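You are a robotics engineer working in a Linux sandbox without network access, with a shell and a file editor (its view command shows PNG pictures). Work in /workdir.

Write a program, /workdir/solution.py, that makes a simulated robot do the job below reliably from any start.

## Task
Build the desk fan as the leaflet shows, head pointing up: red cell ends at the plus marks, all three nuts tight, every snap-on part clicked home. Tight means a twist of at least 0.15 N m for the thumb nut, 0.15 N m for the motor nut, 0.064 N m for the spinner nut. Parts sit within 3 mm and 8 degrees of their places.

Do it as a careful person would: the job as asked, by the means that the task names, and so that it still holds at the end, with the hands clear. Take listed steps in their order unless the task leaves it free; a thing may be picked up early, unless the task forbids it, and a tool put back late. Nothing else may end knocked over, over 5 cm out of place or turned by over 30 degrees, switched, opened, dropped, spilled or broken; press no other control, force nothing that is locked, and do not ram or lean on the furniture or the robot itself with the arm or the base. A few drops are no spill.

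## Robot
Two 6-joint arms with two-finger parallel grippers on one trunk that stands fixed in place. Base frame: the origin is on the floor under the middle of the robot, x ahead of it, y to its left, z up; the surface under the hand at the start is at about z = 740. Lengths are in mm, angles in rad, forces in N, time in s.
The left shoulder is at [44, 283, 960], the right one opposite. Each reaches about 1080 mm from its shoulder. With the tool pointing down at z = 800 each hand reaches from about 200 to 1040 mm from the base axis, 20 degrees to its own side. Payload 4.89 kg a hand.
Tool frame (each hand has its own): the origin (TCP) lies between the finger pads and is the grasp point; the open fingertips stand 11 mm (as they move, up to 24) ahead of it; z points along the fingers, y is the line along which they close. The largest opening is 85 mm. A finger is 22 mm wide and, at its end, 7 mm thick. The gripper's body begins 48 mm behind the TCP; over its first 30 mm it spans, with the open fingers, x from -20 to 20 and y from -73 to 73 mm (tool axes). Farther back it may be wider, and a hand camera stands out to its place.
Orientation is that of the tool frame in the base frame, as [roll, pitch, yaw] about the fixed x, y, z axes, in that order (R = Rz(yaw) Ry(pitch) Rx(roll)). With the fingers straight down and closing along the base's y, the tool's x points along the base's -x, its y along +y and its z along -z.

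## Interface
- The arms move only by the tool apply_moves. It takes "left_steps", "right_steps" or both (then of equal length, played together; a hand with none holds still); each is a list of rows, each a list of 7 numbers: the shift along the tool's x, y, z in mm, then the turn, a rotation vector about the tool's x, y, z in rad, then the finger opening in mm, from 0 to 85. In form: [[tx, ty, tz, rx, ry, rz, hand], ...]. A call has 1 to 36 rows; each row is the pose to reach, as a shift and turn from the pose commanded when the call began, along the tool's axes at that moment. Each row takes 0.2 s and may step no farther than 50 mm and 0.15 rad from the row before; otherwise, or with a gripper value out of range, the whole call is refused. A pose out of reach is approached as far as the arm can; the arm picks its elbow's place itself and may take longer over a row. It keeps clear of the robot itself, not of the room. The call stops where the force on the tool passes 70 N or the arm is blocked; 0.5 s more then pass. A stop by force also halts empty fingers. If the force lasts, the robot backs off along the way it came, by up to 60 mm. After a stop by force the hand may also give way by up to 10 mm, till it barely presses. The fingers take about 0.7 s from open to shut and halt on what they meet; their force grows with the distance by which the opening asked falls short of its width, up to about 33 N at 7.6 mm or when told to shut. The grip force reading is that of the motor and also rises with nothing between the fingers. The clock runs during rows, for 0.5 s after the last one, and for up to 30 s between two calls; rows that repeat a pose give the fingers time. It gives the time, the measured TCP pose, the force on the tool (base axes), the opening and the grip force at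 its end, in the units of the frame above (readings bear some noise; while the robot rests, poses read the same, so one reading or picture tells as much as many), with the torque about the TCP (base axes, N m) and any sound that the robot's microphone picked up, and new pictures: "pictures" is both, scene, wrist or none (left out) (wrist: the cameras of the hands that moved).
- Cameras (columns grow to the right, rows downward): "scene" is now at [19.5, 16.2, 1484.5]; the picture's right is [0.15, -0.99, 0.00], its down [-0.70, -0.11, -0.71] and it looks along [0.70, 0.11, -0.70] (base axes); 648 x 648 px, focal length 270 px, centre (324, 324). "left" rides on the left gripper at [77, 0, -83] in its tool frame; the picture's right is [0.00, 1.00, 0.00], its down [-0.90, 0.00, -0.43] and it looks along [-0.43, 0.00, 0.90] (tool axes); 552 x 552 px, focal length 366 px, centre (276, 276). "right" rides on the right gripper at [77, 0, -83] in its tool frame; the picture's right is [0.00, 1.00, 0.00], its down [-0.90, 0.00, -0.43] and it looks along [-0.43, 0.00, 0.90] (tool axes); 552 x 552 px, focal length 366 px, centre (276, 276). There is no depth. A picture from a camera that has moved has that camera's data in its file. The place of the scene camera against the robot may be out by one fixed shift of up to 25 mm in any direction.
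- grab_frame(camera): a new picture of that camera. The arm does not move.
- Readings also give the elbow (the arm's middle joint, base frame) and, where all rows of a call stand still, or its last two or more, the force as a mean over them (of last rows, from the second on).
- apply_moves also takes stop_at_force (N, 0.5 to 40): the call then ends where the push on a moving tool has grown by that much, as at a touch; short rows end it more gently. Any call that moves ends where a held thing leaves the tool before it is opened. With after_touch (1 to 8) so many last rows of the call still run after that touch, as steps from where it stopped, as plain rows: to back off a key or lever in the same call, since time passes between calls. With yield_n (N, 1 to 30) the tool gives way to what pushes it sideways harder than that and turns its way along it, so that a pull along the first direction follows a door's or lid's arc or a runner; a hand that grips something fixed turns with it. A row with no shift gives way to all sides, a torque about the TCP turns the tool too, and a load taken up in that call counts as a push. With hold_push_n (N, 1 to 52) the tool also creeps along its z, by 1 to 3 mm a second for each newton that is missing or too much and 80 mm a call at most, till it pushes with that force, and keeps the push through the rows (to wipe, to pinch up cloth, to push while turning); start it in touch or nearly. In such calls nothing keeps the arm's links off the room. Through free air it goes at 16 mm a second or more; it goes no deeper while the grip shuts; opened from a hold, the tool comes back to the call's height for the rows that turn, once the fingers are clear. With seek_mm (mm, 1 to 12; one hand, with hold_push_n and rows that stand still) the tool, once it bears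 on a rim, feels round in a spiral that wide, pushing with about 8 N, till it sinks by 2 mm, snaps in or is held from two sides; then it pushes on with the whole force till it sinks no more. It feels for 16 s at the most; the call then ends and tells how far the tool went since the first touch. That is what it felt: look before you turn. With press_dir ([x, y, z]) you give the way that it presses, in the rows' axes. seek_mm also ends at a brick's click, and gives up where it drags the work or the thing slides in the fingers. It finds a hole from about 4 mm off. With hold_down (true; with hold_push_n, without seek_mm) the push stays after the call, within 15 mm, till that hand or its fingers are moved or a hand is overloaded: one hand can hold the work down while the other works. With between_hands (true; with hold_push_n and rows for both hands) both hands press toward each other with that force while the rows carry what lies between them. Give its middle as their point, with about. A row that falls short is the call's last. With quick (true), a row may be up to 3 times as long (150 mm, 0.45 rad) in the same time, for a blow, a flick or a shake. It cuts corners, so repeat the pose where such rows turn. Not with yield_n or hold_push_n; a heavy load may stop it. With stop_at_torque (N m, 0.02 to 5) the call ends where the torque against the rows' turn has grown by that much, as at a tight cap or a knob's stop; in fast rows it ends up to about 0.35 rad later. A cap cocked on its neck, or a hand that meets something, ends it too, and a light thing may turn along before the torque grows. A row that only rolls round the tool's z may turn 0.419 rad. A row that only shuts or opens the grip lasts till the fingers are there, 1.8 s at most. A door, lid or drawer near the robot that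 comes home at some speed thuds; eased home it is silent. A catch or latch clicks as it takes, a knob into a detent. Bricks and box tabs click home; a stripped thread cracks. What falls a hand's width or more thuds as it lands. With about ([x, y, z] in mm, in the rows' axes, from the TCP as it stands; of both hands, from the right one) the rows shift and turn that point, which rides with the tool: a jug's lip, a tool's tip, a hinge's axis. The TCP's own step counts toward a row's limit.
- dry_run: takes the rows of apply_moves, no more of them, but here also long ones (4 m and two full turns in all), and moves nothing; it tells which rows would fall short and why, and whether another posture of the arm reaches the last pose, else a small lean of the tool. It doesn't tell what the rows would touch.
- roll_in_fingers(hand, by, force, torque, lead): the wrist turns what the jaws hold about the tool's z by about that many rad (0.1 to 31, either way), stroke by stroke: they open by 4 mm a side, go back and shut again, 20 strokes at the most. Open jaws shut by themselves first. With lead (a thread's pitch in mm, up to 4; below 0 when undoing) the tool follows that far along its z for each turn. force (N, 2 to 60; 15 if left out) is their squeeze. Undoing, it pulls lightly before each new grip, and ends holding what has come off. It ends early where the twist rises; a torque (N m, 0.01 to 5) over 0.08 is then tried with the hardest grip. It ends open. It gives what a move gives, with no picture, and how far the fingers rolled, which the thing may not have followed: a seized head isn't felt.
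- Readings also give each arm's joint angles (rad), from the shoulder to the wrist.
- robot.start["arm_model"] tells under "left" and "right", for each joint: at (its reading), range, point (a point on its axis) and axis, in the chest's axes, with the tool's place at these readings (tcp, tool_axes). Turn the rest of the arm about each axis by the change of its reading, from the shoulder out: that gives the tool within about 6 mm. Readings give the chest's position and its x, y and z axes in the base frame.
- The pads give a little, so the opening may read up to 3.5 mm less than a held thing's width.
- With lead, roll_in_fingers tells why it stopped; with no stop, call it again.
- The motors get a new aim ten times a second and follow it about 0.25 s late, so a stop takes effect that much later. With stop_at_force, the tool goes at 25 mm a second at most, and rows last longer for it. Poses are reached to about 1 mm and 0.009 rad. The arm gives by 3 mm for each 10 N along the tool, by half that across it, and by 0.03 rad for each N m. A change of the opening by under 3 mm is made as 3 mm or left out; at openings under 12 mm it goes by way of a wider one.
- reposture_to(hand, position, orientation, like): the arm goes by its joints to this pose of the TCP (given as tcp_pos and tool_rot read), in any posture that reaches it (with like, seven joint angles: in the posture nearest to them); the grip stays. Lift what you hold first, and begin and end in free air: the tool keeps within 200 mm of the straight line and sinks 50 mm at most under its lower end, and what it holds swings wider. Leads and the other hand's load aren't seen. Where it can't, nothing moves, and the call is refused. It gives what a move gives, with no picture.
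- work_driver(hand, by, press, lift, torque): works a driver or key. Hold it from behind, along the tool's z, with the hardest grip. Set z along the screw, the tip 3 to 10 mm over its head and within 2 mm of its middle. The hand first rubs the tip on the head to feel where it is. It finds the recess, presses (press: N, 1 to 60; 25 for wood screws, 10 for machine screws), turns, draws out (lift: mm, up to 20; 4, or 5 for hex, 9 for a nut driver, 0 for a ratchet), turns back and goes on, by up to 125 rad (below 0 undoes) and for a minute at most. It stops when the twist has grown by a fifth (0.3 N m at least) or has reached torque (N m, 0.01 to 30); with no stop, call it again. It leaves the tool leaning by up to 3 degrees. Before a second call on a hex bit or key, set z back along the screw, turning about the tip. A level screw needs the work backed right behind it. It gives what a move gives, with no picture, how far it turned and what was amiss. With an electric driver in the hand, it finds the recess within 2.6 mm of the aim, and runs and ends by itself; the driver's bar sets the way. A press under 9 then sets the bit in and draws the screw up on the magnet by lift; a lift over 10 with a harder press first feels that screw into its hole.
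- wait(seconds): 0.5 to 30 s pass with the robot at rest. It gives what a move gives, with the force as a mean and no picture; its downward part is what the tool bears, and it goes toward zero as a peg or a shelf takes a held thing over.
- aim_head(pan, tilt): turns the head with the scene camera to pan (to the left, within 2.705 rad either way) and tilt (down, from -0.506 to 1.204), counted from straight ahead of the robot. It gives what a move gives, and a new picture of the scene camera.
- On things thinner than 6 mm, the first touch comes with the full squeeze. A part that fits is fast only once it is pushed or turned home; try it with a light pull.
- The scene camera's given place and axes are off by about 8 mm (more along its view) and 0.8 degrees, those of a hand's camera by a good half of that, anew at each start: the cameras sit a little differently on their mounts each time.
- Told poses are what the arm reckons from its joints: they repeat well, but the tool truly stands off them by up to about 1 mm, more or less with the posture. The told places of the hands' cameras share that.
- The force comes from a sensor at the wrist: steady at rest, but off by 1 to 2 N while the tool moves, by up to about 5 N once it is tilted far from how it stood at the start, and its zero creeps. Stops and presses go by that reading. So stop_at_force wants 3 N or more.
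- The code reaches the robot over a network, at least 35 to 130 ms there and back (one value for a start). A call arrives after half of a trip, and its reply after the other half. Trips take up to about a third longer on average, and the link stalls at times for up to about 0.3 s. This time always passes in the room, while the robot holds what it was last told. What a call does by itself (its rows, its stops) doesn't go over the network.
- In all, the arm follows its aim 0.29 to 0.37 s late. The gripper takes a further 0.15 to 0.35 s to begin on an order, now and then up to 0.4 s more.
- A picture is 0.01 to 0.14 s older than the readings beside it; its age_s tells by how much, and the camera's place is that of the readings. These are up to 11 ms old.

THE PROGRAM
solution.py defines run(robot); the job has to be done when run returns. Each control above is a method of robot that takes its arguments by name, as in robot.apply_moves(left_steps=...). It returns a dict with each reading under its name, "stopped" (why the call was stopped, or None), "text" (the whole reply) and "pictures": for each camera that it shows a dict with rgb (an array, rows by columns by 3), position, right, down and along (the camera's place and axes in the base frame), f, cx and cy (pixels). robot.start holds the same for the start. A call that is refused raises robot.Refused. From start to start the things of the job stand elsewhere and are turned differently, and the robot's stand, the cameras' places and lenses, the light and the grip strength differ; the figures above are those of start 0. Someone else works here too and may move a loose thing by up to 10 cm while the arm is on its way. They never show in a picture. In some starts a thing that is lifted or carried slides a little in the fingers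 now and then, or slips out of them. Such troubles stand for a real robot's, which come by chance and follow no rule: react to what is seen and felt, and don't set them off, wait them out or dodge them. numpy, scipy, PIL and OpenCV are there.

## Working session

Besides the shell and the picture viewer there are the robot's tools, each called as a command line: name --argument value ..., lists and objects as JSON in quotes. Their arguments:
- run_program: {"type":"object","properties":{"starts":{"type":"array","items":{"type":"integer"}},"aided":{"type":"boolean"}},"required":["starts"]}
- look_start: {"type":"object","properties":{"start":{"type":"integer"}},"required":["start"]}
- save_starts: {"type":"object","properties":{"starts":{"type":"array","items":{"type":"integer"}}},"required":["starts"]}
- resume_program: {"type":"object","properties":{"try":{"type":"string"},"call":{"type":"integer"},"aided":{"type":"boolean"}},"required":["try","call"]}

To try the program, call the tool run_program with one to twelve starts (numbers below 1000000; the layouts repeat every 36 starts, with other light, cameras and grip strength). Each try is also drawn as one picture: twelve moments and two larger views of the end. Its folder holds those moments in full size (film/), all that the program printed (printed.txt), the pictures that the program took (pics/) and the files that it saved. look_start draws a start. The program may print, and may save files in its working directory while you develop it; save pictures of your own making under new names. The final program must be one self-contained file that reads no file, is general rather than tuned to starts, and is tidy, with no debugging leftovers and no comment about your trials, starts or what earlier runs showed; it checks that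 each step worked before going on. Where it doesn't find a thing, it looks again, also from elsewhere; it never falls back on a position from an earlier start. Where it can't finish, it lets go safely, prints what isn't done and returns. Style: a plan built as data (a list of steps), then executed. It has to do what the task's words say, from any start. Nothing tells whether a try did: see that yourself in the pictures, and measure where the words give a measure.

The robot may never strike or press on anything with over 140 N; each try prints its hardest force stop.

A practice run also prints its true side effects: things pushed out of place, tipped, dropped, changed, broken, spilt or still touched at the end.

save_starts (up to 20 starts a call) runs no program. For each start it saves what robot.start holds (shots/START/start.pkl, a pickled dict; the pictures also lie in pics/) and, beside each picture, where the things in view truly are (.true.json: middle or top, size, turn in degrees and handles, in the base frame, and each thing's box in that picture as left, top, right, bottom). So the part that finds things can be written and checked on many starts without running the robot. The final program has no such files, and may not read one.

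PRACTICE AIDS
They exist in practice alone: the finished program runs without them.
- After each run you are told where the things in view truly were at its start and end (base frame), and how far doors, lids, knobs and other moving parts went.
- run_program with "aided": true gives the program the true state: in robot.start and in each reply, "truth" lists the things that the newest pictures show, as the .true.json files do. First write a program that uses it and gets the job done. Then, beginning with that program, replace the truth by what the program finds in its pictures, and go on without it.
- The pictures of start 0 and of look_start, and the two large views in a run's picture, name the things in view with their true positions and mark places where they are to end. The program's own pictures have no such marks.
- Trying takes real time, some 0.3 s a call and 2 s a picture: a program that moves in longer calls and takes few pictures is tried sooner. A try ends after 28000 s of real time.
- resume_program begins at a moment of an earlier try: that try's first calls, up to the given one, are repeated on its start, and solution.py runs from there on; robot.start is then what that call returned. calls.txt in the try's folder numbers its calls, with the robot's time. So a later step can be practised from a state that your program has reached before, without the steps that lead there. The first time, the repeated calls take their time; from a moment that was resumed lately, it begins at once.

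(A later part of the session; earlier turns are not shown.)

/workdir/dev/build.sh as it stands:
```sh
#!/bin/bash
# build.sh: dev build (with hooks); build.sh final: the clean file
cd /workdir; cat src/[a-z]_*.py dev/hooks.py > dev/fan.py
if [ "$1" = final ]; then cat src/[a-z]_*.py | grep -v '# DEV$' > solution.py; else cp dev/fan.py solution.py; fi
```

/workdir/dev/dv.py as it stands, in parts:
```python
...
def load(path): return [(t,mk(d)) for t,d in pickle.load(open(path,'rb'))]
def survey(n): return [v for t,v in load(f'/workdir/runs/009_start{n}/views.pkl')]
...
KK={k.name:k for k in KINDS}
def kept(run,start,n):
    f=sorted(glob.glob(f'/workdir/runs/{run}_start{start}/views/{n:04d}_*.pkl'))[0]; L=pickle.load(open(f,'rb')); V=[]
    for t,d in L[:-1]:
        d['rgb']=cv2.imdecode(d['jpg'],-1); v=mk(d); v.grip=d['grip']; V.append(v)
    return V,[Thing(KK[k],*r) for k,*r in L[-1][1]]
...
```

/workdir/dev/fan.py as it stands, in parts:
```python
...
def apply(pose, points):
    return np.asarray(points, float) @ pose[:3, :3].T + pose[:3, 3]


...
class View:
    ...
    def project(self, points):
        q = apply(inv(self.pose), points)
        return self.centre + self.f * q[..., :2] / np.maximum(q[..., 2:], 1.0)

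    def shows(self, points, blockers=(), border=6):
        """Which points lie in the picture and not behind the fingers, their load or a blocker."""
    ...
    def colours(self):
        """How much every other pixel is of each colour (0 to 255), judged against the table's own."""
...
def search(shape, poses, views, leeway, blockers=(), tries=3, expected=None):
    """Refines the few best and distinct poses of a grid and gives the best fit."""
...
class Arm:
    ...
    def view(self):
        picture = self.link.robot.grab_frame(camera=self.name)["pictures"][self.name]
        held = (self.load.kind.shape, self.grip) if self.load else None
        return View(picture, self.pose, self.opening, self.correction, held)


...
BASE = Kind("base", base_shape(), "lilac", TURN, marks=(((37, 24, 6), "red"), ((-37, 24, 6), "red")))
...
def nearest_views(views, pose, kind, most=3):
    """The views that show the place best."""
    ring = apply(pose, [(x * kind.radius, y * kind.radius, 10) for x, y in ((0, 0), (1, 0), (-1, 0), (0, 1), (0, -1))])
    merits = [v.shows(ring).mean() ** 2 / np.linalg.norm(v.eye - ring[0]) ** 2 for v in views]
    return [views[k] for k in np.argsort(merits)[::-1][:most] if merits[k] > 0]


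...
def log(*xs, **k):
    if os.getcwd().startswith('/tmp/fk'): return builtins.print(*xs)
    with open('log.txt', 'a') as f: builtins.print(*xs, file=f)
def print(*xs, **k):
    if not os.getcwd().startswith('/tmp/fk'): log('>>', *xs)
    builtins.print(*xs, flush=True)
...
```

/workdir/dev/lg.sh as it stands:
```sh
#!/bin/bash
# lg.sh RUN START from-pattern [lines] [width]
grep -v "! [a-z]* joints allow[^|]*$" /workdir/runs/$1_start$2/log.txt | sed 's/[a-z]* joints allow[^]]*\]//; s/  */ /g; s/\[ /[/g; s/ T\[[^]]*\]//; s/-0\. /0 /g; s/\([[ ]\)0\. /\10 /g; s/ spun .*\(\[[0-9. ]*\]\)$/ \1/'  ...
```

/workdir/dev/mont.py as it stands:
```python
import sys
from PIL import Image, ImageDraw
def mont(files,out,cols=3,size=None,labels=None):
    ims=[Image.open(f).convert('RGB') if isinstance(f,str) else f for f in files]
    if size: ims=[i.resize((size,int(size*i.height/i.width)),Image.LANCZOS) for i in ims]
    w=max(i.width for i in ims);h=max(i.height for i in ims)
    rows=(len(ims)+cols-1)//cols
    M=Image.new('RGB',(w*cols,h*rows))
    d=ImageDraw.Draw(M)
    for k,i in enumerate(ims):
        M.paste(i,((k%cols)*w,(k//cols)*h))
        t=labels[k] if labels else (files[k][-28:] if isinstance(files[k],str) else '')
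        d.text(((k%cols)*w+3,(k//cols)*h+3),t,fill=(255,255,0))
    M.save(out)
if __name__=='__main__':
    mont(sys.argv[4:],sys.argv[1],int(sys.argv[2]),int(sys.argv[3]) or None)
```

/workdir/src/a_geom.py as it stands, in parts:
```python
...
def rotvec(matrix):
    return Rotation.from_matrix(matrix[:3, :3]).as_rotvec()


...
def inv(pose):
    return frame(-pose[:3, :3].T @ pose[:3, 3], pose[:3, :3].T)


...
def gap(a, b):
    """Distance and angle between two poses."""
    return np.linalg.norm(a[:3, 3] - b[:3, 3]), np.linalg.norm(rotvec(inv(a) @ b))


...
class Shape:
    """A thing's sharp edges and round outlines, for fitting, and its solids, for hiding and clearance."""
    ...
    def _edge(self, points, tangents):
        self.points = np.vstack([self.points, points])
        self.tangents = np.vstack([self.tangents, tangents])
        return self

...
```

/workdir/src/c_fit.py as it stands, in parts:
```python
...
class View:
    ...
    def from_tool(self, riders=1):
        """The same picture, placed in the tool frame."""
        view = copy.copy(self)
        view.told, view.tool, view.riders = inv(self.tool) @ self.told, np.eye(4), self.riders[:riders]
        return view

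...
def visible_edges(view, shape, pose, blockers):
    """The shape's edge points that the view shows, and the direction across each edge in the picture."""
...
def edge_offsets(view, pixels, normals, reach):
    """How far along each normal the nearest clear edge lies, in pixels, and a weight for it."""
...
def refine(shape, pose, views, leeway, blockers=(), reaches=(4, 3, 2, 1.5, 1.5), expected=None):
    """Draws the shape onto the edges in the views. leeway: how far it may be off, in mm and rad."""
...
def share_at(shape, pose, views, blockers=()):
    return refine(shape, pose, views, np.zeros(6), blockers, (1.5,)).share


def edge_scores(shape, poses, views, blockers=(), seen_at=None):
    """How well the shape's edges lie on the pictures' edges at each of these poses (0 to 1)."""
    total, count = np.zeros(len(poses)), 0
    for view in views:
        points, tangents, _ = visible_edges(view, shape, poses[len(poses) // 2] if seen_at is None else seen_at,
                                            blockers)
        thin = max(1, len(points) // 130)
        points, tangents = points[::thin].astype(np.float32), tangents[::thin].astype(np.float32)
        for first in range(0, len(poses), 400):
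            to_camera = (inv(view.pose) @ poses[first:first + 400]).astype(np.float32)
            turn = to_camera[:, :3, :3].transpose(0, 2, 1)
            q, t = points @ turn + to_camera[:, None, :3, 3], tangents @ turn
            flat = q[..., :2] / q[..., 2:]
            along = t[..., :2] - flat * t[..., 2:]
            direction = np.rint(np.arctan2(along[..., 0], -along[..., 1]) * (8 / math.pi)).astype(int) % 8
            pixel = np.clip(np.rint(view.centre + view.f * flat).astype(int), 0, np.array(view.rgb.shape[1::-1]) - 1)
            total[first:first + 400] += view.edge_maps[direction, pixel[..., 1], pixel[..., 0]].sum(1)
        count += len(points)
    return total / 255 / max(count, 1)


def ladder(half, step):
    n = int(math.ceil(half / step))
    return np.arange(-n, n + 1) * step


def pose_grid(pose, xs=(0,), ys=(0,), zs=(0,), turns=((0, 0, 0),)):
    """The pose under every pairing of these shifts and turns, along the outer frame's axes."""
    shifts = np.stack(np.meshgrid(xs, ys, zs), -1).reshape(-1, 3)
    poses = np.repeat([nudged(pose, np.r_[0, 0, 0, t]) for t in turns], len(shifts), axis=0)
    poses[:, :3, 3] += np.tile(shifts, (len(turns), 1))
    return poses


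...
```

```bash
cd /workdir && for s in 0 1 2 4 5 6 7 8; do echo "--- $s"; awk '/== first pivot cap/{f=1} /== motor @/{f=0} f' runs/013_start$s/log.txt | python3 -c "
import sys,re
out=''
for l in sys.stdin:
    l=re.sub(r'\s+',' ',l.strip())
    if ' take ' in l: out+='\nTAKE '+l.split('take ')[1].split()[0]+' lean'+l.split('lean ')[1].split()[0]+': '
    elif ' load ' in l:
        m=re.search(r's([\d.]+)/\d+ \| wide \[(.*?)\] r\[(.*?)\] s([\d.]+)',l)
        if float(m[4])>max(float(m[1])+.18,.55): w=list(map(float,m[2].split())); r=list(map(float,m[3].split())); out+=f'<{w[0]:.1f},{w[2]:.1f},{r[1]:.0f}d> '
    elif re.search(r'\] (touch|pushed) ',l):
        w=list(map(float,re.search(r'(touch|pushed) \[(.*?)\]',l)[2].split())); out+=('t' if 'touch' in l else 'p')+f'{w[2]:.1f} '
    elif ' check ' in l: out+='CHECK'+re.search(r'\((.*?)\)',l)[0]+' '
    elif l.startswith('== pivot caps'): out+='\nPUSH '
    elif 'snap' in l: out+='snap '
print(out[1:900])
"; done
```

```text
--- 0
TAKE left lean10: <3.1,-3.2,5d> <-1.8,2.3,-4d> t7.4 p7.3 t3.0 p1.4 CHECK(-0.4,0.3,1.6 y0.0 t0.1) 
TAKE left lean0: <-3.2,1.9,-6d> t5.1 p5.1 t5.3 p5.2 t5.1 p5.0 t5.1 p4.9 t5.2 p5.1 t4.9 p4.8 
TAKE left lean0: <6.2,-6.2,10d> t13.0 p12.9 t12.8 p12.7 t12.8 p12.8 t12.7 p12.6 t12.7 p12.5 t12.9 p12.6 <-7.2,6.1,-14d> 
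TAKE left lean0: t0.6 CHECK(0.1,-0.0,1.3 y0.7 t0.9) 
PUSH CHECK(-0.0,0.1,1.2 y0.1 t0.3) t1.4 t2.3 snap snap CHECK(-0.3,0.2,0.5 y0.2 t1.4) CHECK(0.1,0.1,-0.2 y0.5 t0.9) 
--- 1
TAKE left lean0: 
TAKE left lean0: 
TAKE left lean0: <-2.5,2.2,-5d> t5.9 p5.7 t5.6 p5.4 t6.0 p6.0 <3.6,-0.5,8d> t6.9 p1.9 CHECK(0.8,-0.3,1.1 y0.7 t0.1) 
TAKE left lean20: t1.0 CHECK(-0.4,-0.2,1.3 y0.0 t0.7) 
PUSH CHECK(0.3,-0.9,1.1 y0.5 t0.4) t2.2 t1.9 snap CHECK(0.6,-0.5,-0.1 y0.7 t0.9) CHECK(-0.3,0.1,0.1 y-0.2 t1.0) 
--- 2
TAKE left lean0: <-1.8,0.8,-5d> t0.8 CHECK(-0.7,0.1,1.8 y-0.1 t0.3) 
TAKE left lean10: <3.5,-3.2,4d> t10.3 p9.6 t10.5 p9.8 t10.2 p9.9 t10.3 p9.7 t10.2 p9.6 t10.4 p9.8 
TAKE left lean0: <6.6,-5.9,12d> <-3.1,2.9,-4d> t9.8 p9.3 t9.8 p9.4 t10.0 p9.7 t9.8 p9.7 t9.8 p9.3 t10.0 p9.7 
TAKE left lean0: <6.5,-5.8,12d> t12.6 p11.9 t12.5 p12.2 t12.8 p12.5 t12.3 p12.0 t12.4 p12.3 t12.7 p12.2 <-6.2,5.3,-14d> <1.8,-1.8,5d> 
TAKE left lean0: <2.1,-1.2,4d> t3.2 p2.8 CHECK(-0.2,0.0,1.2 y0.7 t0.2) 
PUSH CHECK(0.4,-0.2,1.7 y0.2 t0.7) t2.1 t1.4 snap snap CHECK(0.1,-0.3,0.2 y0.3 t0.3) CHECK(-0.4,0.1,-0.1 y0.4 t0.2) 
--- 4
TAKE right lean0: <-2.4,1.4,-8d> <4.3,-3.0,11d> t9.3 p9.2 t9.3 p9.2 t9.4 p9.3 t8.7 p8.0 t9.3 p9.2 t9.0 p8.8 
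TAKE right lean0: <-3.5,3.3,-4d> t3.9 p3.8 t4.3 p4.2 t3.9 p3.7 t4.2 p4.1 <4.3,-4.5,9d> t8.2 p8.2 t6.9 p1.8 CHECK(0.1,-0.0,0.9 y-0.9 t0.5) 
TAKE right lean0: <2.0,-1.7,5d> t9.3 p8.7 t8.2 p2.9 CHECK(0.0,-0.2,1.2 y-0.2 t1.5) 
PUSH CHECK(-0.6,-0.3,1.4 y-0.3 t1.3) t1.1 t1.9 snap snap CHECK(-0.6,-0.2,-0.3 y-0.0 t1.3) CHECK(0.2,0.1,0.2 y0.0 t1.6) 
--- 5
TAKE left lean0: <-2.4,1.3,-5d> t5.7 p5.5 t5.7 p5.4 t5.0 p-1.3 CHECK(-0.6,0.0,1.4 y0.3 t0.3) 
TAKE right lean20: t1.3 CHECK(-0.1,-0.2,1.3 y0.3 t0.3) 
PUSH CHECK(-0.6,0.2,1.3 y0.1 t0.9) t1.7 t2.5 snap snap CHECK(-0.8,0.0,-0.3 y0.1 t0.7) CHECK(0.0,-0.1,-0.1 y0.5 t0.9) 
--- 6
TAKE left lean0: <2.3,-1.7,5d> t9.2 p8.6 <3.3,-3.2,4d> t12.0 p11.3 t11.9 p11.6 t11.9 p11.2 t11.9 p11.2 t12.1 p11.6 <-7.9,5.7,-14d> 
TAKE left lean0: <2.6,-1.5,6d> t8.5 p8.4 t8.4 p8.2 t8.9 p8.7 t8.6 p8.2 t8.4 p2.9 CHECK(-0.5,-0.4,0.8 y-0.1 t0.7) 
TAKE left lean20: <3.2,-2.5,1d> t9.4 p9.3 t9.4 p9.3 t9.4 p9.3 t9.0 p8.9 t9.0 p8.9 t10.4 p10.2 
TAKE left lean0: <-2.9,2.2,-6d> t5.4 p5.2 t5.5 p5.4 t5.3 p5.3 t5.4 p5.3 t4.9 p-1.1 CHECK(-0.2,-0.1,1.5 y0.2 t0.2) 
PUSH CHECK(-0.2,0.5,0.9 y-1.0 t0.6) t0.9 t2.2 snap snap CHECK(-0.6,0.4,-0.7 y-0.0 t0.6) CHECK(-0.4,-0.2,-0.3 y-0.1 t1.0) 
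--- 7
TAKE left lean0: <-4.5,4.3,-6d> t2.6 CHECK(2.7,0.3,5.8 y-0.3 t0.3) 
TAKE left lean30: <2.8,-4.3,-3d> t10.8 p5.7 t5.5 p5.0 t11.3 p5.8 t5.8 p5.4 t5.8 p5.5 t5.1 p4.8 
TAKE left lean0: <-4.4,3.6,-5d> t3.8 p3.5 t3.4 p3.3 CHECK(4.5,0.1,-0.4 y0.6 t1.0) 
PUSH CHECK(1.0,-0.3,1.1 y0.5 t0.4) t2.7 t7.6 snap 
PUSH CHECK(1.0,-0.4,0.5 y0.1 t1.5) t1.6 t7.2 
PUSH CHECK(0.9,-0.4,0.4 y0.1 t1.4) t0.6 t7.2 
PUSH CHECK(0.7,-0.4,0.3 y0.1 t1.2) t0.6 t7.5 
PUSH CHECK(0.9,-0.5,0.6 y0.1 t1.4) t1.2 t7.1 
--- 8
TAKE right lean0: <-3.5,3.4,-5d> 
TAKE right lean0: <6.1,-5.0,12d> t11.4 p11.3 t11.6 p11.5 <-0.3,0.8,-3d> t10.8 p10.7 t11.9 p11.8 t11.2 p10.9 t10.7 p10.7 
TAKE right lean0: <-1.7,1.3,-5d> <7.5,-4.0,18d> t9.0 p8.9 t9.0 p9.0 <-0.6,-1.1,-4d> t10.4 p10.3 t10.1 p10.1 t11.2 p11.0 t9.9 p9.9 <-5.9,5.6,-13d> 
TAKE right lean0: <2.4,-2.8,5d> t9.3 p9.2 <0.4,0.8,4d> t7.8 p7.7 t8.1 p8.0 t7.9 p7.8 t7.5 p7.4 t7.5 p7.5 
TAKE right lean0: <6.2,-5.8,11d> <-1.9,3.1,-2d> t9.7 p9.6 t9.5 p9.5 t9.4 p9.3 t9.6 p9.5 t9.4 p9.4 t9.6 p9.5 
```

```bash
cd /workdir && python - <<'E'
import pickle,glob
for s in (6,):
    last=None
    for f in sorted(glob.glob(f'/workdir/runs/013_start{s}/states/*.pkl')):
        st=pickle.load(open(f,'rb'))
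        if st['truth'] and st['n']>200:
            print(s,st['n'],st['step'][:14],[(t['name'][-5:],int(t['centre'][2]),t['tilt']) for t in st['truth'] if t['name'] in('base deck','fan yoke','thumb nut','motor guard','pivot cap','round fan base','large motor','motor nut','large rotor','domed guard') and t['centre'][2]>770])
E
dev/lg.sh 013 6 "== first push pin" 30 160
```

```text
6 224 far parts fetc [(' base', 772, 0), (' yoke', 781, 0), ('motor', 774, 0), (' deck', 776, 0)]
6 242 yoke [(' base', 772, 0), (' yoke', 781, 0), ('motor', 774, 0), (' deck', 776, 0)]
6 268 thumb nut [(' base', 772, 0), (' yoke', 823, 0), ('motor', 774, 0), (' deck', 776, 0)]
6 386 motor guard [(' base', 772, 0), (' yoke', 823, 0), ('motor', 774, 0), (' deck', 776, 0), ('b nut', 798, 0)]
6 410 first pivot ca [(' base', 772, 0), (' yoke', 823, 0), ('guard', 845, 0), ('motor', 774, 0), (' deck', 776, 0), ('b nut', 798, 0)]
6 472 first pivot ca [(' base', 772, 0), (' yoke', 823, 0), ('guard', 845, 0), ('motor', 774, 0), (' deck', 776, 0), ('b nut', 798, 0)]
6 531 second pivot c [(' base', 772, 0), (' yoke', 823, 0), ('guard', 845, 0), ('motor', 774, 0), (' deck', 776, 0), ('b nut', 798, 0), ('t cap', 866, 0)]
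6 591 second pivot c [(' base', 772, 0), (' yoke', 823, 0), ('guard', 845, 0), ('motor', 774, 0), (' deck', 776, 0), ('b nut', 798, 0), ('t cap', 866, 0)]
6 650 pivot caps pus [(' base', 772, 0), (' yoke', 823, 0), ('guard', 845, 0), ('motor', 774, 0), (' deck', 776, 0), ('b nut', 798, 0), ('t cap', 866, 0), ('t cap', 866, 0)]
6 680 motor [(' base', 772, 0), (' yoke', 823, 0), ('guard', 845, 0), ('motor', 774, 0), (' deck', 776, 0), ('b nut', 798, 0), ('t cap', 864, 0), ('t cap', 864, 0)]
6 704 motor nut [(' base', 772, 0), (' yoke', 823, 0), ('guard', 845, 0), ('motor', 853, 0), (' deck', 776, 0), ('b nut', 798, 0), ('t cap', 864, 0), ('t cap', 864, 0)]
6 764 rotor [(' base', 772, 0), (' yoke', 823, 0), ('guard', 845, 0), ('motor', 853, 0), (' deck', 776, 0), ('b nut', 798, 0), ('t cap', 864, 0), ('t cap', 864, 0), ('r nut', 843, 0)]
6 789 spinner nut [(' base', 772, 0), (' yoke', 823, 0), ('guard', 845, 0), ('motor', 853, 0), ('rotor', 864, 0), (' deck', 776, 0), ('b nut', 798, 0), ('t cap', 864, 0), ('t cap', 864, 0), ('r nut', 843, 0)]
6 980 domed guard [(' base', 772, 0), (' yoke', 823, 0), ('guard', 845, 0), ('motor', 853, 0), ('rotor', 864, 1), (' deck', 776, 0), ('b nut', 798, 0), ('t cap', 864, 0), ('t cap', 864, 0), ('r nut', 843, 0)]
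6 1011 first push pin [(' base', 772, 0), (' yoke', 823, 0), ('guard', 845, 0), ('motor', 853, 0), ('rotor', 864, 1), ('guard', 889, 0), (' deck', 776, 0), ('b nut', 798, 0), ('t cap', 864, 0), ('t cap', 864, 0), ('r nut', 843, 0)]
6 1042 second push pi [(' base', 772, 0), (' yoke', 823, 0), ('guard', 845, 0), ('motor', 853, 0), ('rotor', 864, 1), ('guard', 889, 0), (' deck', 776, 0), ('b nut', 798, 0), ('t cap', 864, 0), ('t cap', 864, 0), ('r nut', 843, 0)]
6 1060 second push pi [(' base', 772, 0), (' yoke', 823, 0), ('guard', 845, 0), ('motor', 853, 0), ('rotor', 864, 1), ('guard', 889, 0), (' deck', 776, 0), ('b nut', 798, 0), ('t cap', 864, 0), ('t cap', 864, 0), ('r nut', 843, 0)]
6 1097 second push pi [(' base', 772, 0), (' yoke', 823, 0), ('guard', 845, 0), ('motor', 853, 0), ('rotor', 864, 0), ('guard', 889, 0), (' deck', 776, 0), ('b nut', 798, 0), ('t cap', 866, 0), ('t cap', 866, 0), ('r nut', 843, 0)]
6 1108 second push pi [(' base', 772, 0), (' yoke', 823, 0), ('guard', 845, 0), ('motor', 853, 0), ('rotor', 864, 0), ('guard', 889, 0), (' deck', 776, 0), ('b nut', 798, 0), ('t cap', 866, 0), ('t cap', 866, 0), ('r nut', 843, 0)]
6 1191 second push pi [(' base', 772, 0), (' yoke', 823, 0), ('guard', 845, 0), ('motor', 853, 0), ('rotor', 864, 0), ('guard', 889, 0), (' deck', 776, 0), ('b nut', 798, 0), ('t cap', 866, 0), ('t cap', 866, 0), ('r nut', 843, 0)]
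== first push pin @1011 t=1976 cpu=84 mem=275 02:53
 [1018] fan base(771.2,131.4,742.3 y-98.4 t11.0) [-1.2 -1.17 0.01] r[0 0 -0.1] s0.35/289 [0.7 0.66]
 [1018] take left push pin(822.7,458.9,739.7 y-0.0 t0.0) cost 6.4 taking 1.4 lean 0 w 13
 [1027] gripped 12.90 off [0.06 0 0.06] open 0.95 F[-0.5 -0.6 -0.1]
 [1029] load push pin [0.11 -0.16 0.45] r[-0.1 -0.1 0 ] s0.77/26 | wide [0.11 -0.12 3.79] r[0 9.8 0 ] s0.66/30 w 12.90
 [1032] load push pin [0.1 0.23 0.45] r[0 -0.1 0 ] s0.67/26 | wide [-0.04 0.3 4.18] r[0.1 10.3 0 ] s0.72/30 w 12.90
 [1032] seat base(770.0,130.2,742.3 y-98.3 t15.4) [-0.49 -0.37 0 ] r[0 0 -0.] s0.42/53
 [1034] touch [0.56 -0.37 0.71] F[-0.5 -1.3 1.9]
 [1042] fan base(770.0,130.2,742.3 y-98.3 t15.4) [-2.7 -2.31 -0.04] r[0 0 -0.2] s0.41/317 [0.93 0.73]
 [1042] check push pin (0.3,3.5,3.5 y-0.3 t15.5) 0.50 135 0.50 was (-1.2,-0.8,0.8 y-0.3 t15.4)
== second push pin @1042 t=2043 cpu=90 mem=275 02:54
 [1042] take left push pin(628.8,357.1,739.3 y0.0 t0.0) cost 5.4 taking 1.4 lean 0 w 13
 [1051] gripped 12.90 off [0.17 0 0.53] open 0.95 F[-0.1 -0.8 0.5]
 [1053] load push pin [-0.58 0.03 0.07] r[0 0.1 0 ] s0.67/28 | wide [-1.97 0.04 3.9 ] r[0 7.4 0 ] s0.67/30 w 12.90
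>> second push pin: the robot refused a call: row 1 steps farther than a row can; nothing moved.
 [1057] load push pin [-0.32 0.26 0.15] r[0 0.1 0 ] s0.76/25 | wide [0.01 0.26 2.27] r[0.1 8.5 0 ] s0.64/28 w 12.90
 [1060] set down push pin(640.9,259.6,738.6 y0.1 t0.2)
== second push pin @1060 t=2080 cpu=93 mem=275 02:55
 [1066] fan base(767.3,127.9,742.3 y-98.3 t21.7) [-4.33 4.23 0.03] r[0 0 0.] s0.34/183 [0.6 0.62]
 [1072] fan base(767.3,127.9,742.3 y-98.3 t21.7) [9.1 4.46 0.01] r[0 0 -0.1] s0.43/203 [0.85 0.78]
 [1078] fan base(776.4,132.4,742.3 y-98.0 t30.3) [0.86 -2.9 0 ] r[0 0 0.3] s0.51/13 [0.85 0.81]
 [1078] take left push pin(640.9,259.6,740.0 y0.1 t0.0) cost 6.1 taking 1.4 lean 0 w 13
 [1087] gripped 12.90 off [-0.27 0 0.34] open 0.95 F[-0.8 -0.3 0.1]
 [1089] load push pin [-0.01 -0.02 0.28] r[0 -0.1 0 ] s0.42/26 | wide [-1.79 -0.05 4.84] r[0 8.4 0 ] s0.68/30 w 12.90
>> The push pin has slid in the fingers.
 [1091] ! heard: pop, pop
>> second push pin: the push pin met something on its way down.
 [1094] load push pin [-0.21 0.05 -0.28] r[0 0.1 0 ] s0.73/30 | wide [1.1 0.02 -1.58] r[0 1.1 0 ] s0.72/30 w 12.90
 [1097] set down push pin(640.4,260.2,736.8 y0.0 t0.3)
== second push pin @1097 t=2149 cpu=99 mem=275 02:56
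```

```bash
cd /workdir && for s in 0 1 2 4 5 6 7 8; do echo "--- $s"; grep "^>>" runs/013_start$s/log.txt | grep -v "pivot cap has slid\|pivot cap does not go in" | cut -c4-110 | uniq -c | head -24; done; cat runs/013_start*/log.txt | grep -o "heard: [a-z, ]*" | sort | uniq -c
```

```text
--- 0
      1 ballast: the fingers did not close on the ballast.
      1 ballast: the ballast is no longer where it was.
      1 The cell has slid in the fingers.
      6 The cell does not go in yet.
      1 first cell: the cell does not go in.
      1 Trouble: the robot refused a call: row 1 steps farther than a row can; nothing moved.
      1 The fan is built.
--- 1
      1 The cell has slid in the fingers.
      1 The speed knob does not go in yet.
      1 first pivot cap: the fingers did not close on the pivot cap.
      1 first pivot cap: the pivot cap is no longer where it was.
      1 motor: the motor slipped out of the fingers.
      1 motor: the motor is no longer where it was.
      1 motor: the motor slipped out of the fingers.
      2 motor: no hand can take the motor.
      1 Not done: motor, motor nut, rotor, spinner nut, domed guard, first push pin, second push pin, push pins pus
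--- 2
      1 ballast: the fingers did not close on the ballast.
      1 ballast: the ballast is no longer where it was.
      1 The speed board has slid in the fingers.
      6 The speed board does not go in yet.
      1 speed board: the speed board does not go in.
      1 The speed board has slid in the fingers.
      1 Trouble: the robot refused a call: row 1 steps farther than a row can; nothing moved.
      1 The spinner nut has slid in the fingers.
      5 first push pin: the fan is not to be seen.
      1 Not done: first push pin, second push pin, push pins pushed home, hub plug.
--- 4
      1 rotor: the fingers did not close on the rotor.
      1 rotor: the rotor is no longer where it was.
      1 spinner nut: the spinner nut does not get tight.
      1 The push pin has slid in the fingers.
      3 first push pin: the fan is not to be seen.
      1 hub plug: the robot refused a call: row 1 steps farther than a row can; nothing moved.
      4 hub plug: the fan is not to be seen.
      1 Not done: hub plug.
--- 5
      1 The push pin has slid in the fingers.
      1 The fan is built.
--- 6
      1 The speed knob does not go in yet.
      1 Trouble: the robot refused a call: row 1 steps farther than a row can; nothing moved.
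      1 second push pin: the robot refused a call: row 1 steps farther than a row can; nothing moved.
      1 The push pin has slid in the fingers.
      1 second push pin: the push pin met something on its way down.
      1 second push pin: the push pin is no longer where it was.
      2 second push pin: the fan is not to be seen.
      1 Not done: second push pin, push pins pushed home, hub plug.
--- 7
      5 pivot caps pushed home: a pivot cap does not click home.
      1 Not done: pivot caps pushed home, motor, motor nut, rotor, spinner nut, domed guard, first push pin, second
--- 8
      1 first cell: the fingers did not close on the cell.
      1 first cell: the cell is no longer where it was.
      1 first pivot cap: the pivot cap slipped out of the fingers.
      1 Trouble: the robot refused a call: row 1 steps farther than a row can; nothing moved.
      1 Not done: first pivot cap, second pivot cap, pivot caps pushed home, motor, motor nut, rotor, spinner nut, 
      1 heard: pop, pop
     43 heard: snap
      1 heard: snap, snap
      2 heard: thud 
```

```bash
cd /workdir && for s in 0 2 6 8; do echo "--- $s"; grep -m1 -B5 -A4 "Trouble: the robot refused" runs/013_start$s/log.txt | sed 's/  */ /g' | cut -c1-170; done; echo; grep -B6 -A3 "speed knob does not go" runs/013_start{1,6}/log.txt -h | sed 's/  */ /g' | cut -c1-170; grep -B4 -A8 "ballast: the fingers did not" runs/013_start0/log.txt -h | sed 's/  */ /g' | cut -c1-170
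```

```text
--- 0
 [644] pushed [ 0.1 -1.07 12.56] F[-1.2 0.9 6.8] T[-0.08 0.05 0.01]
>> The pivot cap does not go in yet.
>> second pivot cap: the pivot cap does not go in.
 [648] load pivot cap [ 0.38 -0. -0.22] r[ 0. 0.5 -0.3] s0.72/44 | wide [-7.15 0.02 6.09] r[ 0. -13.7 -0. ] s0.94/44 w 41.10
>> The pivot cap has slid in the fingers.
>> Trouble: the robot refused a call: row 1 steps farther than a row can; nothing moved.
 [651] load pivot cap [-0.67 0.06 0.31] r[ 0. -0.2 -0.2] s0.91/44 | wide [ 0.85 -0.19 -0.35] r[ 0. 5.2 -0.1] s0.98/43 w 41.10
 [654] set down pivot cap(779.8,330.2,740.1 y-74.0 t0.3)
== second pivot cap @654 t=1357 cpu=80 mem=282 02:32
 [660] fan base(742.5,122.8,740.0 y-94.7 t0.0) [-0.17 -0.45 -0.13] r[ 0. 0. -0.] s0.89/1226 spun [-0.17 -0.46 -0.15] r[-0. 0. -0.] s0.89/1226 [1.77 1.77]
--- 2
 [716] pushed [-0.11 -0.73 12.25] F[-0.5 -0.7 5.6] T[0.15 0.04 0.01]
>> The pivot cap does not go in yet.
>> second pivot cap: the pivot cap does not go in.
 [720] load pivot cap [ 0.33 0. -0.05] r[-0. -0.3 0.2] s0.59/43 | wide [-6.22 0.04 5.32] r[ 0. -14.1 0.6] s0.87/43 w 41.20
>> The pivot cap has slid in the fingers.
>> Trouble: the robot refused a call: row 1 steps farther than a row can; nothing moved.
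 [723] load pivot cap [-0.65 -0.11 0.11] r[ 0. 0. -0.5] s0.72/44 | wide [ 1.84 0. -1.75] r[ 0.1 5.3 -0.6] s0.95/42 w 41.20
>> The pivot cap has slid in the fingers.
 [726] set down pivot cap(819.3,239.8,742.3 y-114.7 t0.4)
== second pivot cap @726 t=1432 cpu=85 mem=283 02:33
--- 6
 [462] pushed [ 0.34 -0.09 11.64] F[-1.4 -0.2 5.7] T[-0.05 -0.08 -0.02]
>> The pivot cap does not go in yet.
>> first pivot cap: the pivot cap does not go in.
 [466] load pivot cap [-0.15 0. -0.04] r[ 0. -0.1 -1.2] s0.40/42 | wide [-7.94 -0.02 5.71] r[ -0. -13.9 0.1] s0.84/44 w 41.30
>> The pivot cap has slid in the fingers.
>> Trouble: the robot refused a call: row 1 steps farther than a row can; nothing moved.
 [469] load pivot cap [ 0.21 -0.1 0.5 ] r[ 0. 0.2 -0.1] s0.90/45 | wide [-0.36 -0.07 1.22] r[-0. 0.1 -0.1] s0.90/45 w 41.30
 [472] set down pivot cap(860.8,310.4,739.8 y94.2 t0.5)
== first pivot cap @472 t=966 cpu=54 mem=275 02:23
 [478] fan base(770.7,131.3,740.3 y-97.3 t0.0) [ 0.32 -0.04 0.26] r[0. 0. 0.1] s0.87/1145 spun [ 0.31 -0.03 0.33] r[0. 0. 0.1] s0.87/1145 [1.77 1.77]
--- 8
 [556] pushed [ 0.69 -0.92 9.88] F[-0.9 -2.5 5.6] T[-0.03 -0.01 0.04]
>> The pivot cap does not go in yet.
>> first pivot cap: the pivot cap does not go in.
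 [560] load pivot cap [ 0.5 -0. 0.41] r[-0. 1. 0.1] s0.43/43 | wide [-5.89 -0.03 5.59] r[ 0. -12.9 0.7] s0.88/45 w 41.20
>> The pivot cap has slid in the fingers.
>> Trouble: the robot refused a call: row 1 steps farther than a row can; nothing moved.
 [563] load pivot cap [0.14 0.11 0.2 ] r[-0. -0.2 0.1] s0.92/45 | wide [ 4.04 0.17 -2.64] r[-0. 8.8 0. ] s0.85/44 w 41.20
 [566] set down pivot cap(769.8,-99.8,739.4 y74.6 t0.1)
== first pivot cap @566 t=1115 cpu=69 mem=278 02:27
 [572] fan base(735.4,123.8,740.1 y-84.2 t0.0) [ 0.02 0.37 -0.24] r[-0. -0. 0.1] s0.92/1109 spun [ 0.03 0.36 -0.28] r[-0. -0. 0.1] s0.92/1109 [1.86 1.86]

 [197] gripped 23.60 off [ 0.08 -0. -0.09] open 1.15 F[ 0. -0.4 1.1] T[0.05 0.01 0.01]
 [199] load speed knob [-0.02 0.02 0.2 ] r[ 0. 0.4 -0.2] s0.95/77 | wide [0.17 0.02 0.06] r[ 0. 0.8 -0.2] s0.94/77 w 23.60
 [203] load speed knob [ 0.05 -0.04 -0.29] r[ 0. -0.1 -0. ] s0.94/77 | wide [-0. -0.04 -0.24] r[ 0. -0.2 0. ] s0.94/77 w 23.60
 [203] seat base(637.9,186.0,740.2 y-85.1 t0.0) [0.44 0.19 0.18] r[0. 0. 0.] s0.81/198
 [205] touch [0.47 0.43 6.66] F[-0.6 -0.6 0.8] T[ 0.05 -0.05 0.01]
 [206] pushed [0.27 0.33 6.36] F[-1.5 -0.1 5.6] T[0.01 0.06 0.02]
>> The speed knob does not go in yet.
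 [210] load speed knob [-0.09 -0.37 -0.2 ] r[-0.1 -0.1 -0.1] s0.88/81 | wide [ 0.12 -0.36 -0.54] r[-0.1 -0.1 0. ] s0.90/81 w 23.60
 [210] seat base(638.4,186.2,740.4 y-85.1 t0.0) [-0.13 0.12 0.09] r[0. 0. 0.] s0.84/201
 [212] touch [-0.29 0.32 0.47] F[-0.2 -0.6 1.8] T[ 0.07 -0.04 0. ]
--
 [199] gripped 23.40 off [ 0.27 -0. 0.54] open 2.19 F[-0.3 -0.6 1. ] T[0.04 0. 0. ]
 [201] load speed knob [-0.43 -0. -0.14] r[0. 0.2 0.3] s0.86/78 | wide [-0.58 -0.02 0.07] r[0. 0.2 0.3] s0.88/78 w 23.40
 [204] load speed knob [-0.86 0.14 -0.16] r[0. 0.1 0.3] s0.83/79 | wide [-1.15 0.14 0.17] r[ 0. -0.1 0.3] s0.83/79 w 23.40
 [204] seat base(770.0,130.9,740.4 y-96.5 t0.0) [-0.07 -0.03 0.1 ] r[ 0. -0. -0.] s0.57/142
 [206] touch [-0.17 0.04 7.09] F[0.6 0.4 0.2] T[-0.05 0.13 0. ]
 [207] pushed [-0.47 0.24 6.59] F[-0.9 0.6 4.7] T[0.03 0.16 0. ]
>> The speed knob does not go in yet.
 [211] load speed knob [-1.03 -0.14 -0.23] r[0. 0.1 0.1] s0.83/77 | wide [-1.4 -0.12 0.22] r[-0. -0.1 0. ] s0.83/77 w 23.40
 [211] seat base(770.0,130.8,740.5 y-96.5 t0.0) [-0.01 -0.01 0.08] r[ 0. -0. -0.] s0.55/142
 [213] touch [-0.56 0.14 0.62] F[0.8 0.1 1.3] T[-0.02 0.07 0.01]
 [61] take left ballast(925.8,308.6,739.8 y-0.0 t0.0) cost 5.0 taking 1.0 lean 0 w 32
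 [65] stock yoke(808.5,352.5,739.7 y101.0 t0.0) [-1.11 -0.39 0.48] r[ 0.1 0. -0.3] s0.84/146 0.84
 [65] stock ballast(925.8,308.6,739.8 y-0.0 t0.0) [-0.41 -0.52 -0.24] r[0. 0. 0.] s0.82/239 0.80
 [70] gripped 0.00 off [ 0.09 -0. -0.05] open 1.01 F[ 0.2 -0.1 1.3] T[0. 0.07 0.01]
>> ballast: the fingers did not close on the ballast.
== ballast @71 t=142 cpu=32 mem=282 02:06
 [77] fan base(743.1,122.1,740.0 y-90.8 t0.0) [-0.11 -0.03 -0.06] r[-0. 0. 0.] s0.90/1477 spun [-0.11 -0.03 -0.08] r[-0. 0. 0.] s0.90/1477 [1.85 1.86]
 [77] steady base [ 0. -0. -0.01] r[-0. 0. 0.] s0.90/1477
 [77] take left ballast(925.4,308.1,739.5 y-0.0 t0.0) cost 5.0 taking 1.0 lean 0 w 32
 [81] stock yoke(807.4,352.1,740.2 y100.7 t0.1) [ 0.3 -0.2 0.14] r[0. 0. 0.] s0.83/147 0.83
 [81] stock ballast(925.4,308.1,739.5 y-0.0 t0.0) [-0.42 1.2 -0.03] r[ 0. -0. -0.] s0.01/239 0.00
 [81] stock speed knob(894.2,242.4,740.3 y141.7 t0.0) [-0.39 -0.73 0.05] r[-0. 0. -0.5] s0.90/193 0.87
 [81] missing []
```

```bash
cd /workdir && cat > dev/checks.py <<'E'
import sys,re,glob,collections,numpy as np
D=collections.defaultdict(list)
for f in glob.glob(f'/workdir/runs/{sys.argv[1]}_start*/log.txt'):
    bad=False
    for l in open(f):
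        m=re.search(r'fan base\(.* t([\d.]+)\)',l)
        if m: bad=float(m[1])>0.3
        m=re.search(r'check (.*?) \((.*?),(.*?),(.*?) y(.*?) t(.*?)\) ([\d.]+) (\d+) ([\d.]+)',l)
        if m and not bad: D[m[1]].append([float(x) for x in m.groups()[1:]])
for k,v in D.items():
    v=np.array(v); lat=np.hypot(v[:,0],v[:,1])
    print(f'{k:12} n{len(v):3} lat max {np.sort(lat)[-3:].round(1)} z {v[:,2].min():.1f}..{np.median(v[:,2]):.1f}..{v[:,2].max():.1f} yaw {np.abs(v[:,3]).max():.1f} tilt {v[:,4].max():.1f} count>={v[:,6].min():.0f} merit {v[:,7].min():.2f}..{np.median(v[:,7]):.2f}')
E
python dev/checks.py 013; grep -h "check speed board" runs/013_start*/log.txt | cut -c1-110
```

```text
ballast      n  8 lat max [0.5 0.6 0.7] z -0.8..-0.6..-0.1 yaw 0.4 tilt 1.0 count>=328 merit 0.63..0.70
cell         n 16 lat max [0.9 1.1 1.5] z -2.0..-0.5..1.2 yaw 1.1 tilt 1.6 count>=207 merit 0.48..0.57
speed board  n  8 lat max [0.3 0.3 0.4] z -0.6..-0.4..-0.1 yaw 0.9 tilt 0.9 count>=323 merit 0.58..0.63
deck         n  8 lat max [0.3 0.3 0.4] z -0.6..0.1..0.3 yaw 1.0 tilt 0.2 count>=557 merit 0.54..0.56
speed knob   n  8 lat max [0.5 0.6 0.6] z -0.5..-0.1..0.1 yaw 1.5 tilt 0.8 count>=329 merit 0.66..0.73
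yoke         n  8 lat max [0.6 0.8 0.8] z -0.2..-0.1..0.1 yaw 0.4 tilt 0.3 count>=548 merit 0.71..0.73
thumb nut    n  8 lat max [0.3 0.4 0.4] z -0.8..-0.3..0.5 yaw 5.0 tilt 3.1 count>=299 merit 0.56..0.65
motor guard  n  8 lat max [0.5 0.5 0.6] z -0.9..-0.6..-0.3 yaw 0.3 tilt 0.2 count>=916 merit 0.56..0.58
pivot cap    n 37 lat max [1.1 2.7 4.5] z -0.7..0.9..5.8 yaw 1.0 tilt 1.6 count>=127 merit 0.57..0.87
motor        n  5 lat max [0.6 0.6 0.8] z -0.2..0.0..0.2 yaw 0.5 tilt 0.4 count>=250 merit 0.71..0.75
motor nut    n  3 lat max [0.  0.1 0.2] z -0.3..0.4..0.7 yaw 7.4 tilt 0.5 count>=329 merit 0.72..0.73
rotor        n  3 lat max [0.3 0.4 0.5] z -0.3..-0.2..-0.2 yaw 0.6 tilt 0.5 count>=486 merit 0.78..0.78
spinner nut  n  2 lat max [0.4 0.9] z 0.7..0.8..0.9 yaw 7.3 tilt 1.0 count>=219 merit 0.77..0.79
domed guard  n  1 lat max [0.6] z -0.3..-0.3..-0.3 yaw 0.1 tilt 0.2 count>=813 merit 0.66..0.66
push pin     n  5 lat max [0.3 0.4 0.9] z -0.5..1.2..1.3 yaw 0.3 tilt 1.0 count>=108 merit 0.80..0.86
hub plug     n  1 lat max [0.1] z 0.8..0.8..0.8 yaw 0.1 tilt 0.3 count>=471 merit 0.65..0.65
  [252] check speed board (0.0,0.1,-0.6 y0.1 t0.2) 0.79 328 0.69 was (-0.0,0.5,-0.5 y-0.2 t0.2)
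  [160] check speed board (0.0,0.2,-0.1 y0.9 t0.3) 0.85 328 0.73 was (0.3,0.4,-0.8 y0.5 t0.3)
  [260] check speed board (-0.0,-0.3,-0.6 y-0.4 t0.8) 0.67 323 0.58 was (0.2,0.0,-1.0 y-0.1 t0.4)
  [160] check speed board (-0.2,0.3,-0.4 y0.9 t0.9) 0.74 328 0.64 was (-0.4,-0.0,-0.6 y-0.1 t0.4)
  [160] check speed board (-0.1,0.1,-0.2 y0.5 t0.4) 0.73 329 0.61 was (-0.1,-0.1,-0.8 y0.2 t0.0)
  [161] check speed board (-0.1,0.2,-0.4 y0.8 t0.7) 0.72 325 0.62 was (1.0,-0.5,-1.1 y0.3 t0.3)
  [164] check speed board (0.1,-0.0,-0.6 y0.7 t0.2) 0.85 328 0.71 was (0.3,-0.6,-0.1 y0.1 t0.2)
  [187] check speed board (-0.0,0.3,-0.3 y0.7 t0.7) 0.74 327 0.62 was (0.0,-0.4,-0.9 y0.3 t0.1)
```

```bash
cd /workdir && python - <<'E'
import json,glob,collections
C=collections.defaultdict(set)
for f in glob.glob('shots/*/pics/*.true.json'):
    d=json.load(open(f)); L=d if isinstance(d,list) else d.get('things',d.get('truth'))
    for t in L: C[(t['name'],tuple(t.get('size',[])))].add(int(f.split('/')[1]))
for k,v in sorted(C.items()): print(k,len(v))
E
cat > dev/t7.py <<'E'
from dv import *
for n in (0,1,2,4,5,6,7,8,9,10,11,12):
    V=survey(n); F=pickle.load(open(f'/workdir/dev/found{n}.pkl','rb'))
    pose=[x for x in F if x[0]=='base'][0][1]
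    out=[]
    for p in [(37,24,6),(-37,24,6),(37,-24,6),(-37,-24,6)]:
        w=apply(pose,[p]); r=[]
        for v in nearest_views(V,pose,BASE,4):
            if v.shows(w,[(BASE.shape,pose)])[0]:
                x,y=np.rint(v.project(w)[0]/2).astype(int); r.append(v.colours['red'][y-1:y+2,x-1:x+2].max())
        out.append(max(r,default=-1))
    print(n,[int(o) for o in out],end='; ')
E
cd dev; python t7.py
```

```text
('base deck', (138.0, 138.0, 20.0)) 20
('domed guard', (149.0, 182.0, 38.0)) 20
('fan yoke', (188.0, 40.0, 82.0)) 20
('large motor', (32.0, 24.0, 68.0)) 20
('large rotor', (130.0, 128.0, 22.0)) 20
('long cell', (65.0, 18.0, 18.0)) 20
('motor guard', (186.0, 182.0, 58.0)) 20
('motor nut', (48.0, 48.0, 17.0)) 20
('pivot cap', (16.0, 41.0, 17.0)) 20
('round fan base', (140.0, 140.0, 65.0)) 20
('speed board', (40.0, 24.0, 31.0)) 20
('speed knob', (24.0, 24.0, 14.0)) 19
('spinner nut', (25.0, 26.0, 17.0)) 1
('steel ballast', (32.0, 32.0, 20.0)) 20
('thumb nut', (29.0, 29.0, 16.0)) 20
0 [255, 255, 0, 0]
1 [255, 255, 0, 0]
2 [255, 255, 0, 0]
4 [255, 255, 0, 0]
5 [255, 255, 0, 0]
6 [255, 255, 0, 0]
7 [255, 255, 0, 0]
8 [255, 255, 0, 0]
9 [255, 255, 0, 0]
10 [255, 255, 0, 0]
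11 [255, 255, 0, 0]
12 [255, 255, 0, 0]
```

```bash
cd /workdir && python - <<'E'
import re
p='src/c_fit.py'; s=open(p).read()
s=s.replace('''def edge_scores(shape, poses''','''def traced(shape, pose, view):
    """The shape's clear edges just as this view shows them, so that what its model lacks can't mislead a later fit."""
    points, tangents, normals = visible_edges(view, shape, pose, ())
    offset, weights = edge_offsets(view, view.project(apply(pose, points)), normals, 2.5)
    seen = apply(inv(view.pose) @ pose, points)
    seen[:, :2] += offset[:, None] * normals * seen[:, 2:] / view.f
    return Shape().edge(apply(inv(pose) @ view.pose, seen)[weights > 0.3], tangents[weights > 0.3])


def edge_scores(shape, poses''',1)
open(p,'w').write(s)
p='src/a_geom.py'; s=open(p).read()
s=s.replace('_edge(','edge(').replace('''return self.edge(np.c_[x + r * np.cos(a), y + r * np.sin(a), np.full(n, z)],
                          np.c_''','''return self.edge(np.c_[x + r * np.cos(a), y + r * np.sin(a), np.full(n, z)],
                         np.c_''')
open(p,'w').write(s)
E
dev/build.sh; cat > dev/t6.py <<'E'
# differential in-hand fits
from dv import *
run=sys.argv[1]
for s in sys.argv[2:]:
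    fs=sorted(glob.glob(f'/workdir/runs/{run}_start{s}/views/*_load_*.pkl')); last=None; out=[]; cnt=0
    for f in fs:
        n=int(f.split('/')[-1][:4]); name=f.split('load_')[1][:-4].replace('_',' '); k=KK[name]
        V,_=kept(run,s,n); v=V[0]; own=[v.from_tool()]
        if last is None or last[0]!=name or n-last[1]>12:
            g0=refine(k.shape, v.grip, own, [0.6, 0.3, 0.5, 0.005, 0.005, 0.02*bool(k.period)], reaches=(3, 2, 1.5, 1.5)).pose
            T=traced(k.shape,g0,own[0]); cnt=0
            if name=='pivot cap' and sum('pivot' in o for o in out)>1: cnt=9
        elif cnt<1:
            cnt+=1
            still=share_at(T,g0,own)
            poses=pose_grid(g0,ladder(2.1,.7),[0],ladder(4.9,.7)+3.5,[(0,a,0) for a in ladder(.2,.05)])
            near=refine(T,g0,own,[.3,.3,1.5,.003,.01,.01],reaches=(3,2,1.5,1.5))
            wide=search(T,poses,own,[1,.3,3,.003,.05,.01],expected=g0)
            d=lambda f:f'{(f.pose-g0)[:3,3].round(1)} r{np.degrees(rotvec(f.pose[:3,:3]@g0[:3,:3].T))[1]:.1f} s{f.share:.2f}'
            if gap(near.pose,g0)[0]>.7 or wide.share>near.share+.05 or near.share<.5: out.append(f'{s} {n} {name[:8]:8} n{len(T.points)} still {still:.2f} near {d(near)} wide {d(wide)}'.replace('  ',' '))
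            else: out.append('ok'+name[:5]+f'{near.share:.1f}')
        last=name,n
    print('\n'.join(o for o in out if not o.startswith('ok'))); print(' '.join(o[2:] for o in out if o.startswith('ok')))
E
cd dev; python t6.py 013 0 1 2 4 5 6 7 8
```

```text
0 239 speed bo n38 still 0.85 near [-0.3 0.  0.7] r0.1 s0.91 wide [-0.5 0.  1.1] r0.4 s0.92
0 295 speed kn n78 still 0.28 near [ 0. -0.5 0.6] r0.3 s0.95 wide [ 0.2 -0.5 0.5] r0.5 s0.94
balla0.8 cell0.9 cell0.9 cell0.8 deck0.9 motor0.9 yoke0.9 thumb0.9 motor0.9 pivot0.8 pivot0.7 motor1.0 motor0.8 rotor0.9 spinn0.9 domed0.9 push 0.8 push 0.7 hub p0.9
1 99 cell   n56 still 0.63 near [0.1 0.3 0.5] r0.3 s0.93 wide [0.3 0.3 0.3] r0.6 s0.99
1 123 cell   n51 still 0.54 near [-0.2 -0.1 -0.4] r-0.5 s0.67 wide [ 0.7 -0.1 1.7] r3.0 s0.87
1 147 speed bo n36 still 0.61 near [-0.  0.2 0.7] r0.1 s0.95 wide [0.1 0.2 0.7] r0.7 s0.93
balla0.8 deck0.9 speed0.9 yoke1.0 thumb0.9 motor0.9 pivot0.9 pivot0.9
2 276 deck   n155 still 0.28 near [0.2 1.1 0. ] r0.0 s0.76 wide [ 0.3 1.1 -0. ] r0.1 s0.74
2 548 pivot ca n38 still 0.39 near [-0.  0.2 0.1] r0.3 s0.49 wide [-0.5 0.1 1. ] r1.1 s0.54
2 808 motor  n62 still 0.31 near [ 0. -0.1 -0.4] r-0.2 s0.35 wide [-2.3 -0.2 9.2] r10.0 s0.57
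balla0.7 cell0.7 cell0.8 speed0.9 speed0.9 speed0.8 yoke0.8 thumb0.8 motor0.8 pivot0.8 motor0.7 rotor0.9 spinn0.8 domed0.8
4 260 thumb nu n63 still 0.24 near [-0.4 0.5 -0.5] r-0.1 s0.92 wide [-1.2 0.5 0.3] r-1.5 s0.91
4 415 pivot ca n37 still 0.76 near [ 0.  0.1 -0.2] r-0.2 s0.85 wide [-0.  0.1 -0.3] r-0.7 s0.93
4 480 pivot ca n40 still 0.32 near [ 0.2 0.1 -1.3] r-0.3 s0.66 wide [ 1.4 0. -2.7] r0.5 s0.71
4 748 spinner n39 still 0.57 near [ 0. -0.1 0.5] r0.2 s0.82 wide [-0.8 -0.  1.8] r0.1 s0.87
balla0.6 cell0.8 cell0.8 speed0.8 deck0.9 speed0.9 yoke0.8 motor0.9 motor0.8 motor0.8 rotor0.9 domed0.9 push 1.0 push 0.9 hub p0.9
5 123 cell   n59 still 0.18 near [ 0. -0.3 -0.8] r0.0 s0.90 wide [ 0. -0.2 -0.8] r0.0 s0.88
5 147 speed bo n29 still 0.43 near [ 0. -0.7 -0.9] r-0.7 s0.75 wide [ 0.5 -0.7 -1.9] r-1.4 s0.89
5 446 pivot ca n39 still 0.17 near [ 0.1 -0.6 0.7] r-0.5 s0.53 wide [-1.1 -0.4 1.5] r-3.2 s0.66
balla0.9 cell0.9 deck0.8 speed0.9 yoke0.9 thumb0.9 motor0.9 pivot0.6 motor0.9 motor0.7 rotor0.9 spinn0.7 domed0.9 push 0.9 push 1.0 hub p0.8
6 75 ballast n85 still 0.48 near [0.2 0.2 0. ] r0.0 s0.50 wide [ 0.6 0.3 -0.4] r0.4 s0.50
6 124 cell   n57 still 0.38 near [ 0.1 -0.4 -0.7] r-0.9 s0.71 wide [-0. -0.2 -0.9] r0.2 s0.72
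6 204 speed kn n75 still 0.36 near [-0.5 0.2 -0.6] r0.2 s0.83 wide [-1.1 0.2 0.2] r0.0 s0.87
6 258 yoke   n58 still 0.11 near [-0.3 1.  0.8] r-0.9 s0.87 wide [ 2.3 0.5 -3.2] r3.4 s0.51
6 1001 domed gu n199 still 0.29 near [ 0.  0.1 -0.2] r-0.1 s0.38 wide [-1.5 -0.5 -0.3] r-0.2 s0.86
cell0.8 speed0.8 deck0.9 motor0.9 thumb0.9 motor0.9 pivot0.7 pivot0.7 motor0.9 motor0.8 rotor1.0 spinn0.9 push 0.8 push 0.9 push 1.0
7 150 speed bo n36 still 0.61 near [ 0.3 -0.4 -0.7] r0.0 s0.83 wide [ 0.3 -0.4 -0.6] r0.4 s0.80
7 206 speed kn n78 still 0.48 near [-0.2 0.1 -0.3] r0.4 s0.83 wide [-0.7 0.1 0.5] r0.5 s0.90
7 265 thumb nu n64 still 0.37 near [ 0.1 -0.7 -0.4] r-0.2 s0.87 wide [ 0.6 -0.7 -0.9] r0.9 s0.92
balla0.8 cell0.9 cell0.9 deck0.9 yoke0.9 motor0.9 pivot0.8 pivot0.9
8 453 pivot ca n39 still 0.31 near [0.2 0. 0.8] r-0.2 s0.63 wide [ 3.5 0. -2.4] r4.6 s0.67
8 518 pivot ca n41 still 0.35 near [ 0.1 -0.  0.8] r-0.1 s0.76 wide [-1.9 -0.1 4.1] r0.5 s0.88
balla0.7 cell0.8 cell0.8 speed0.7 deck0.9 speed0.9 yoke1.0 thumb0.6 motor0.9
```

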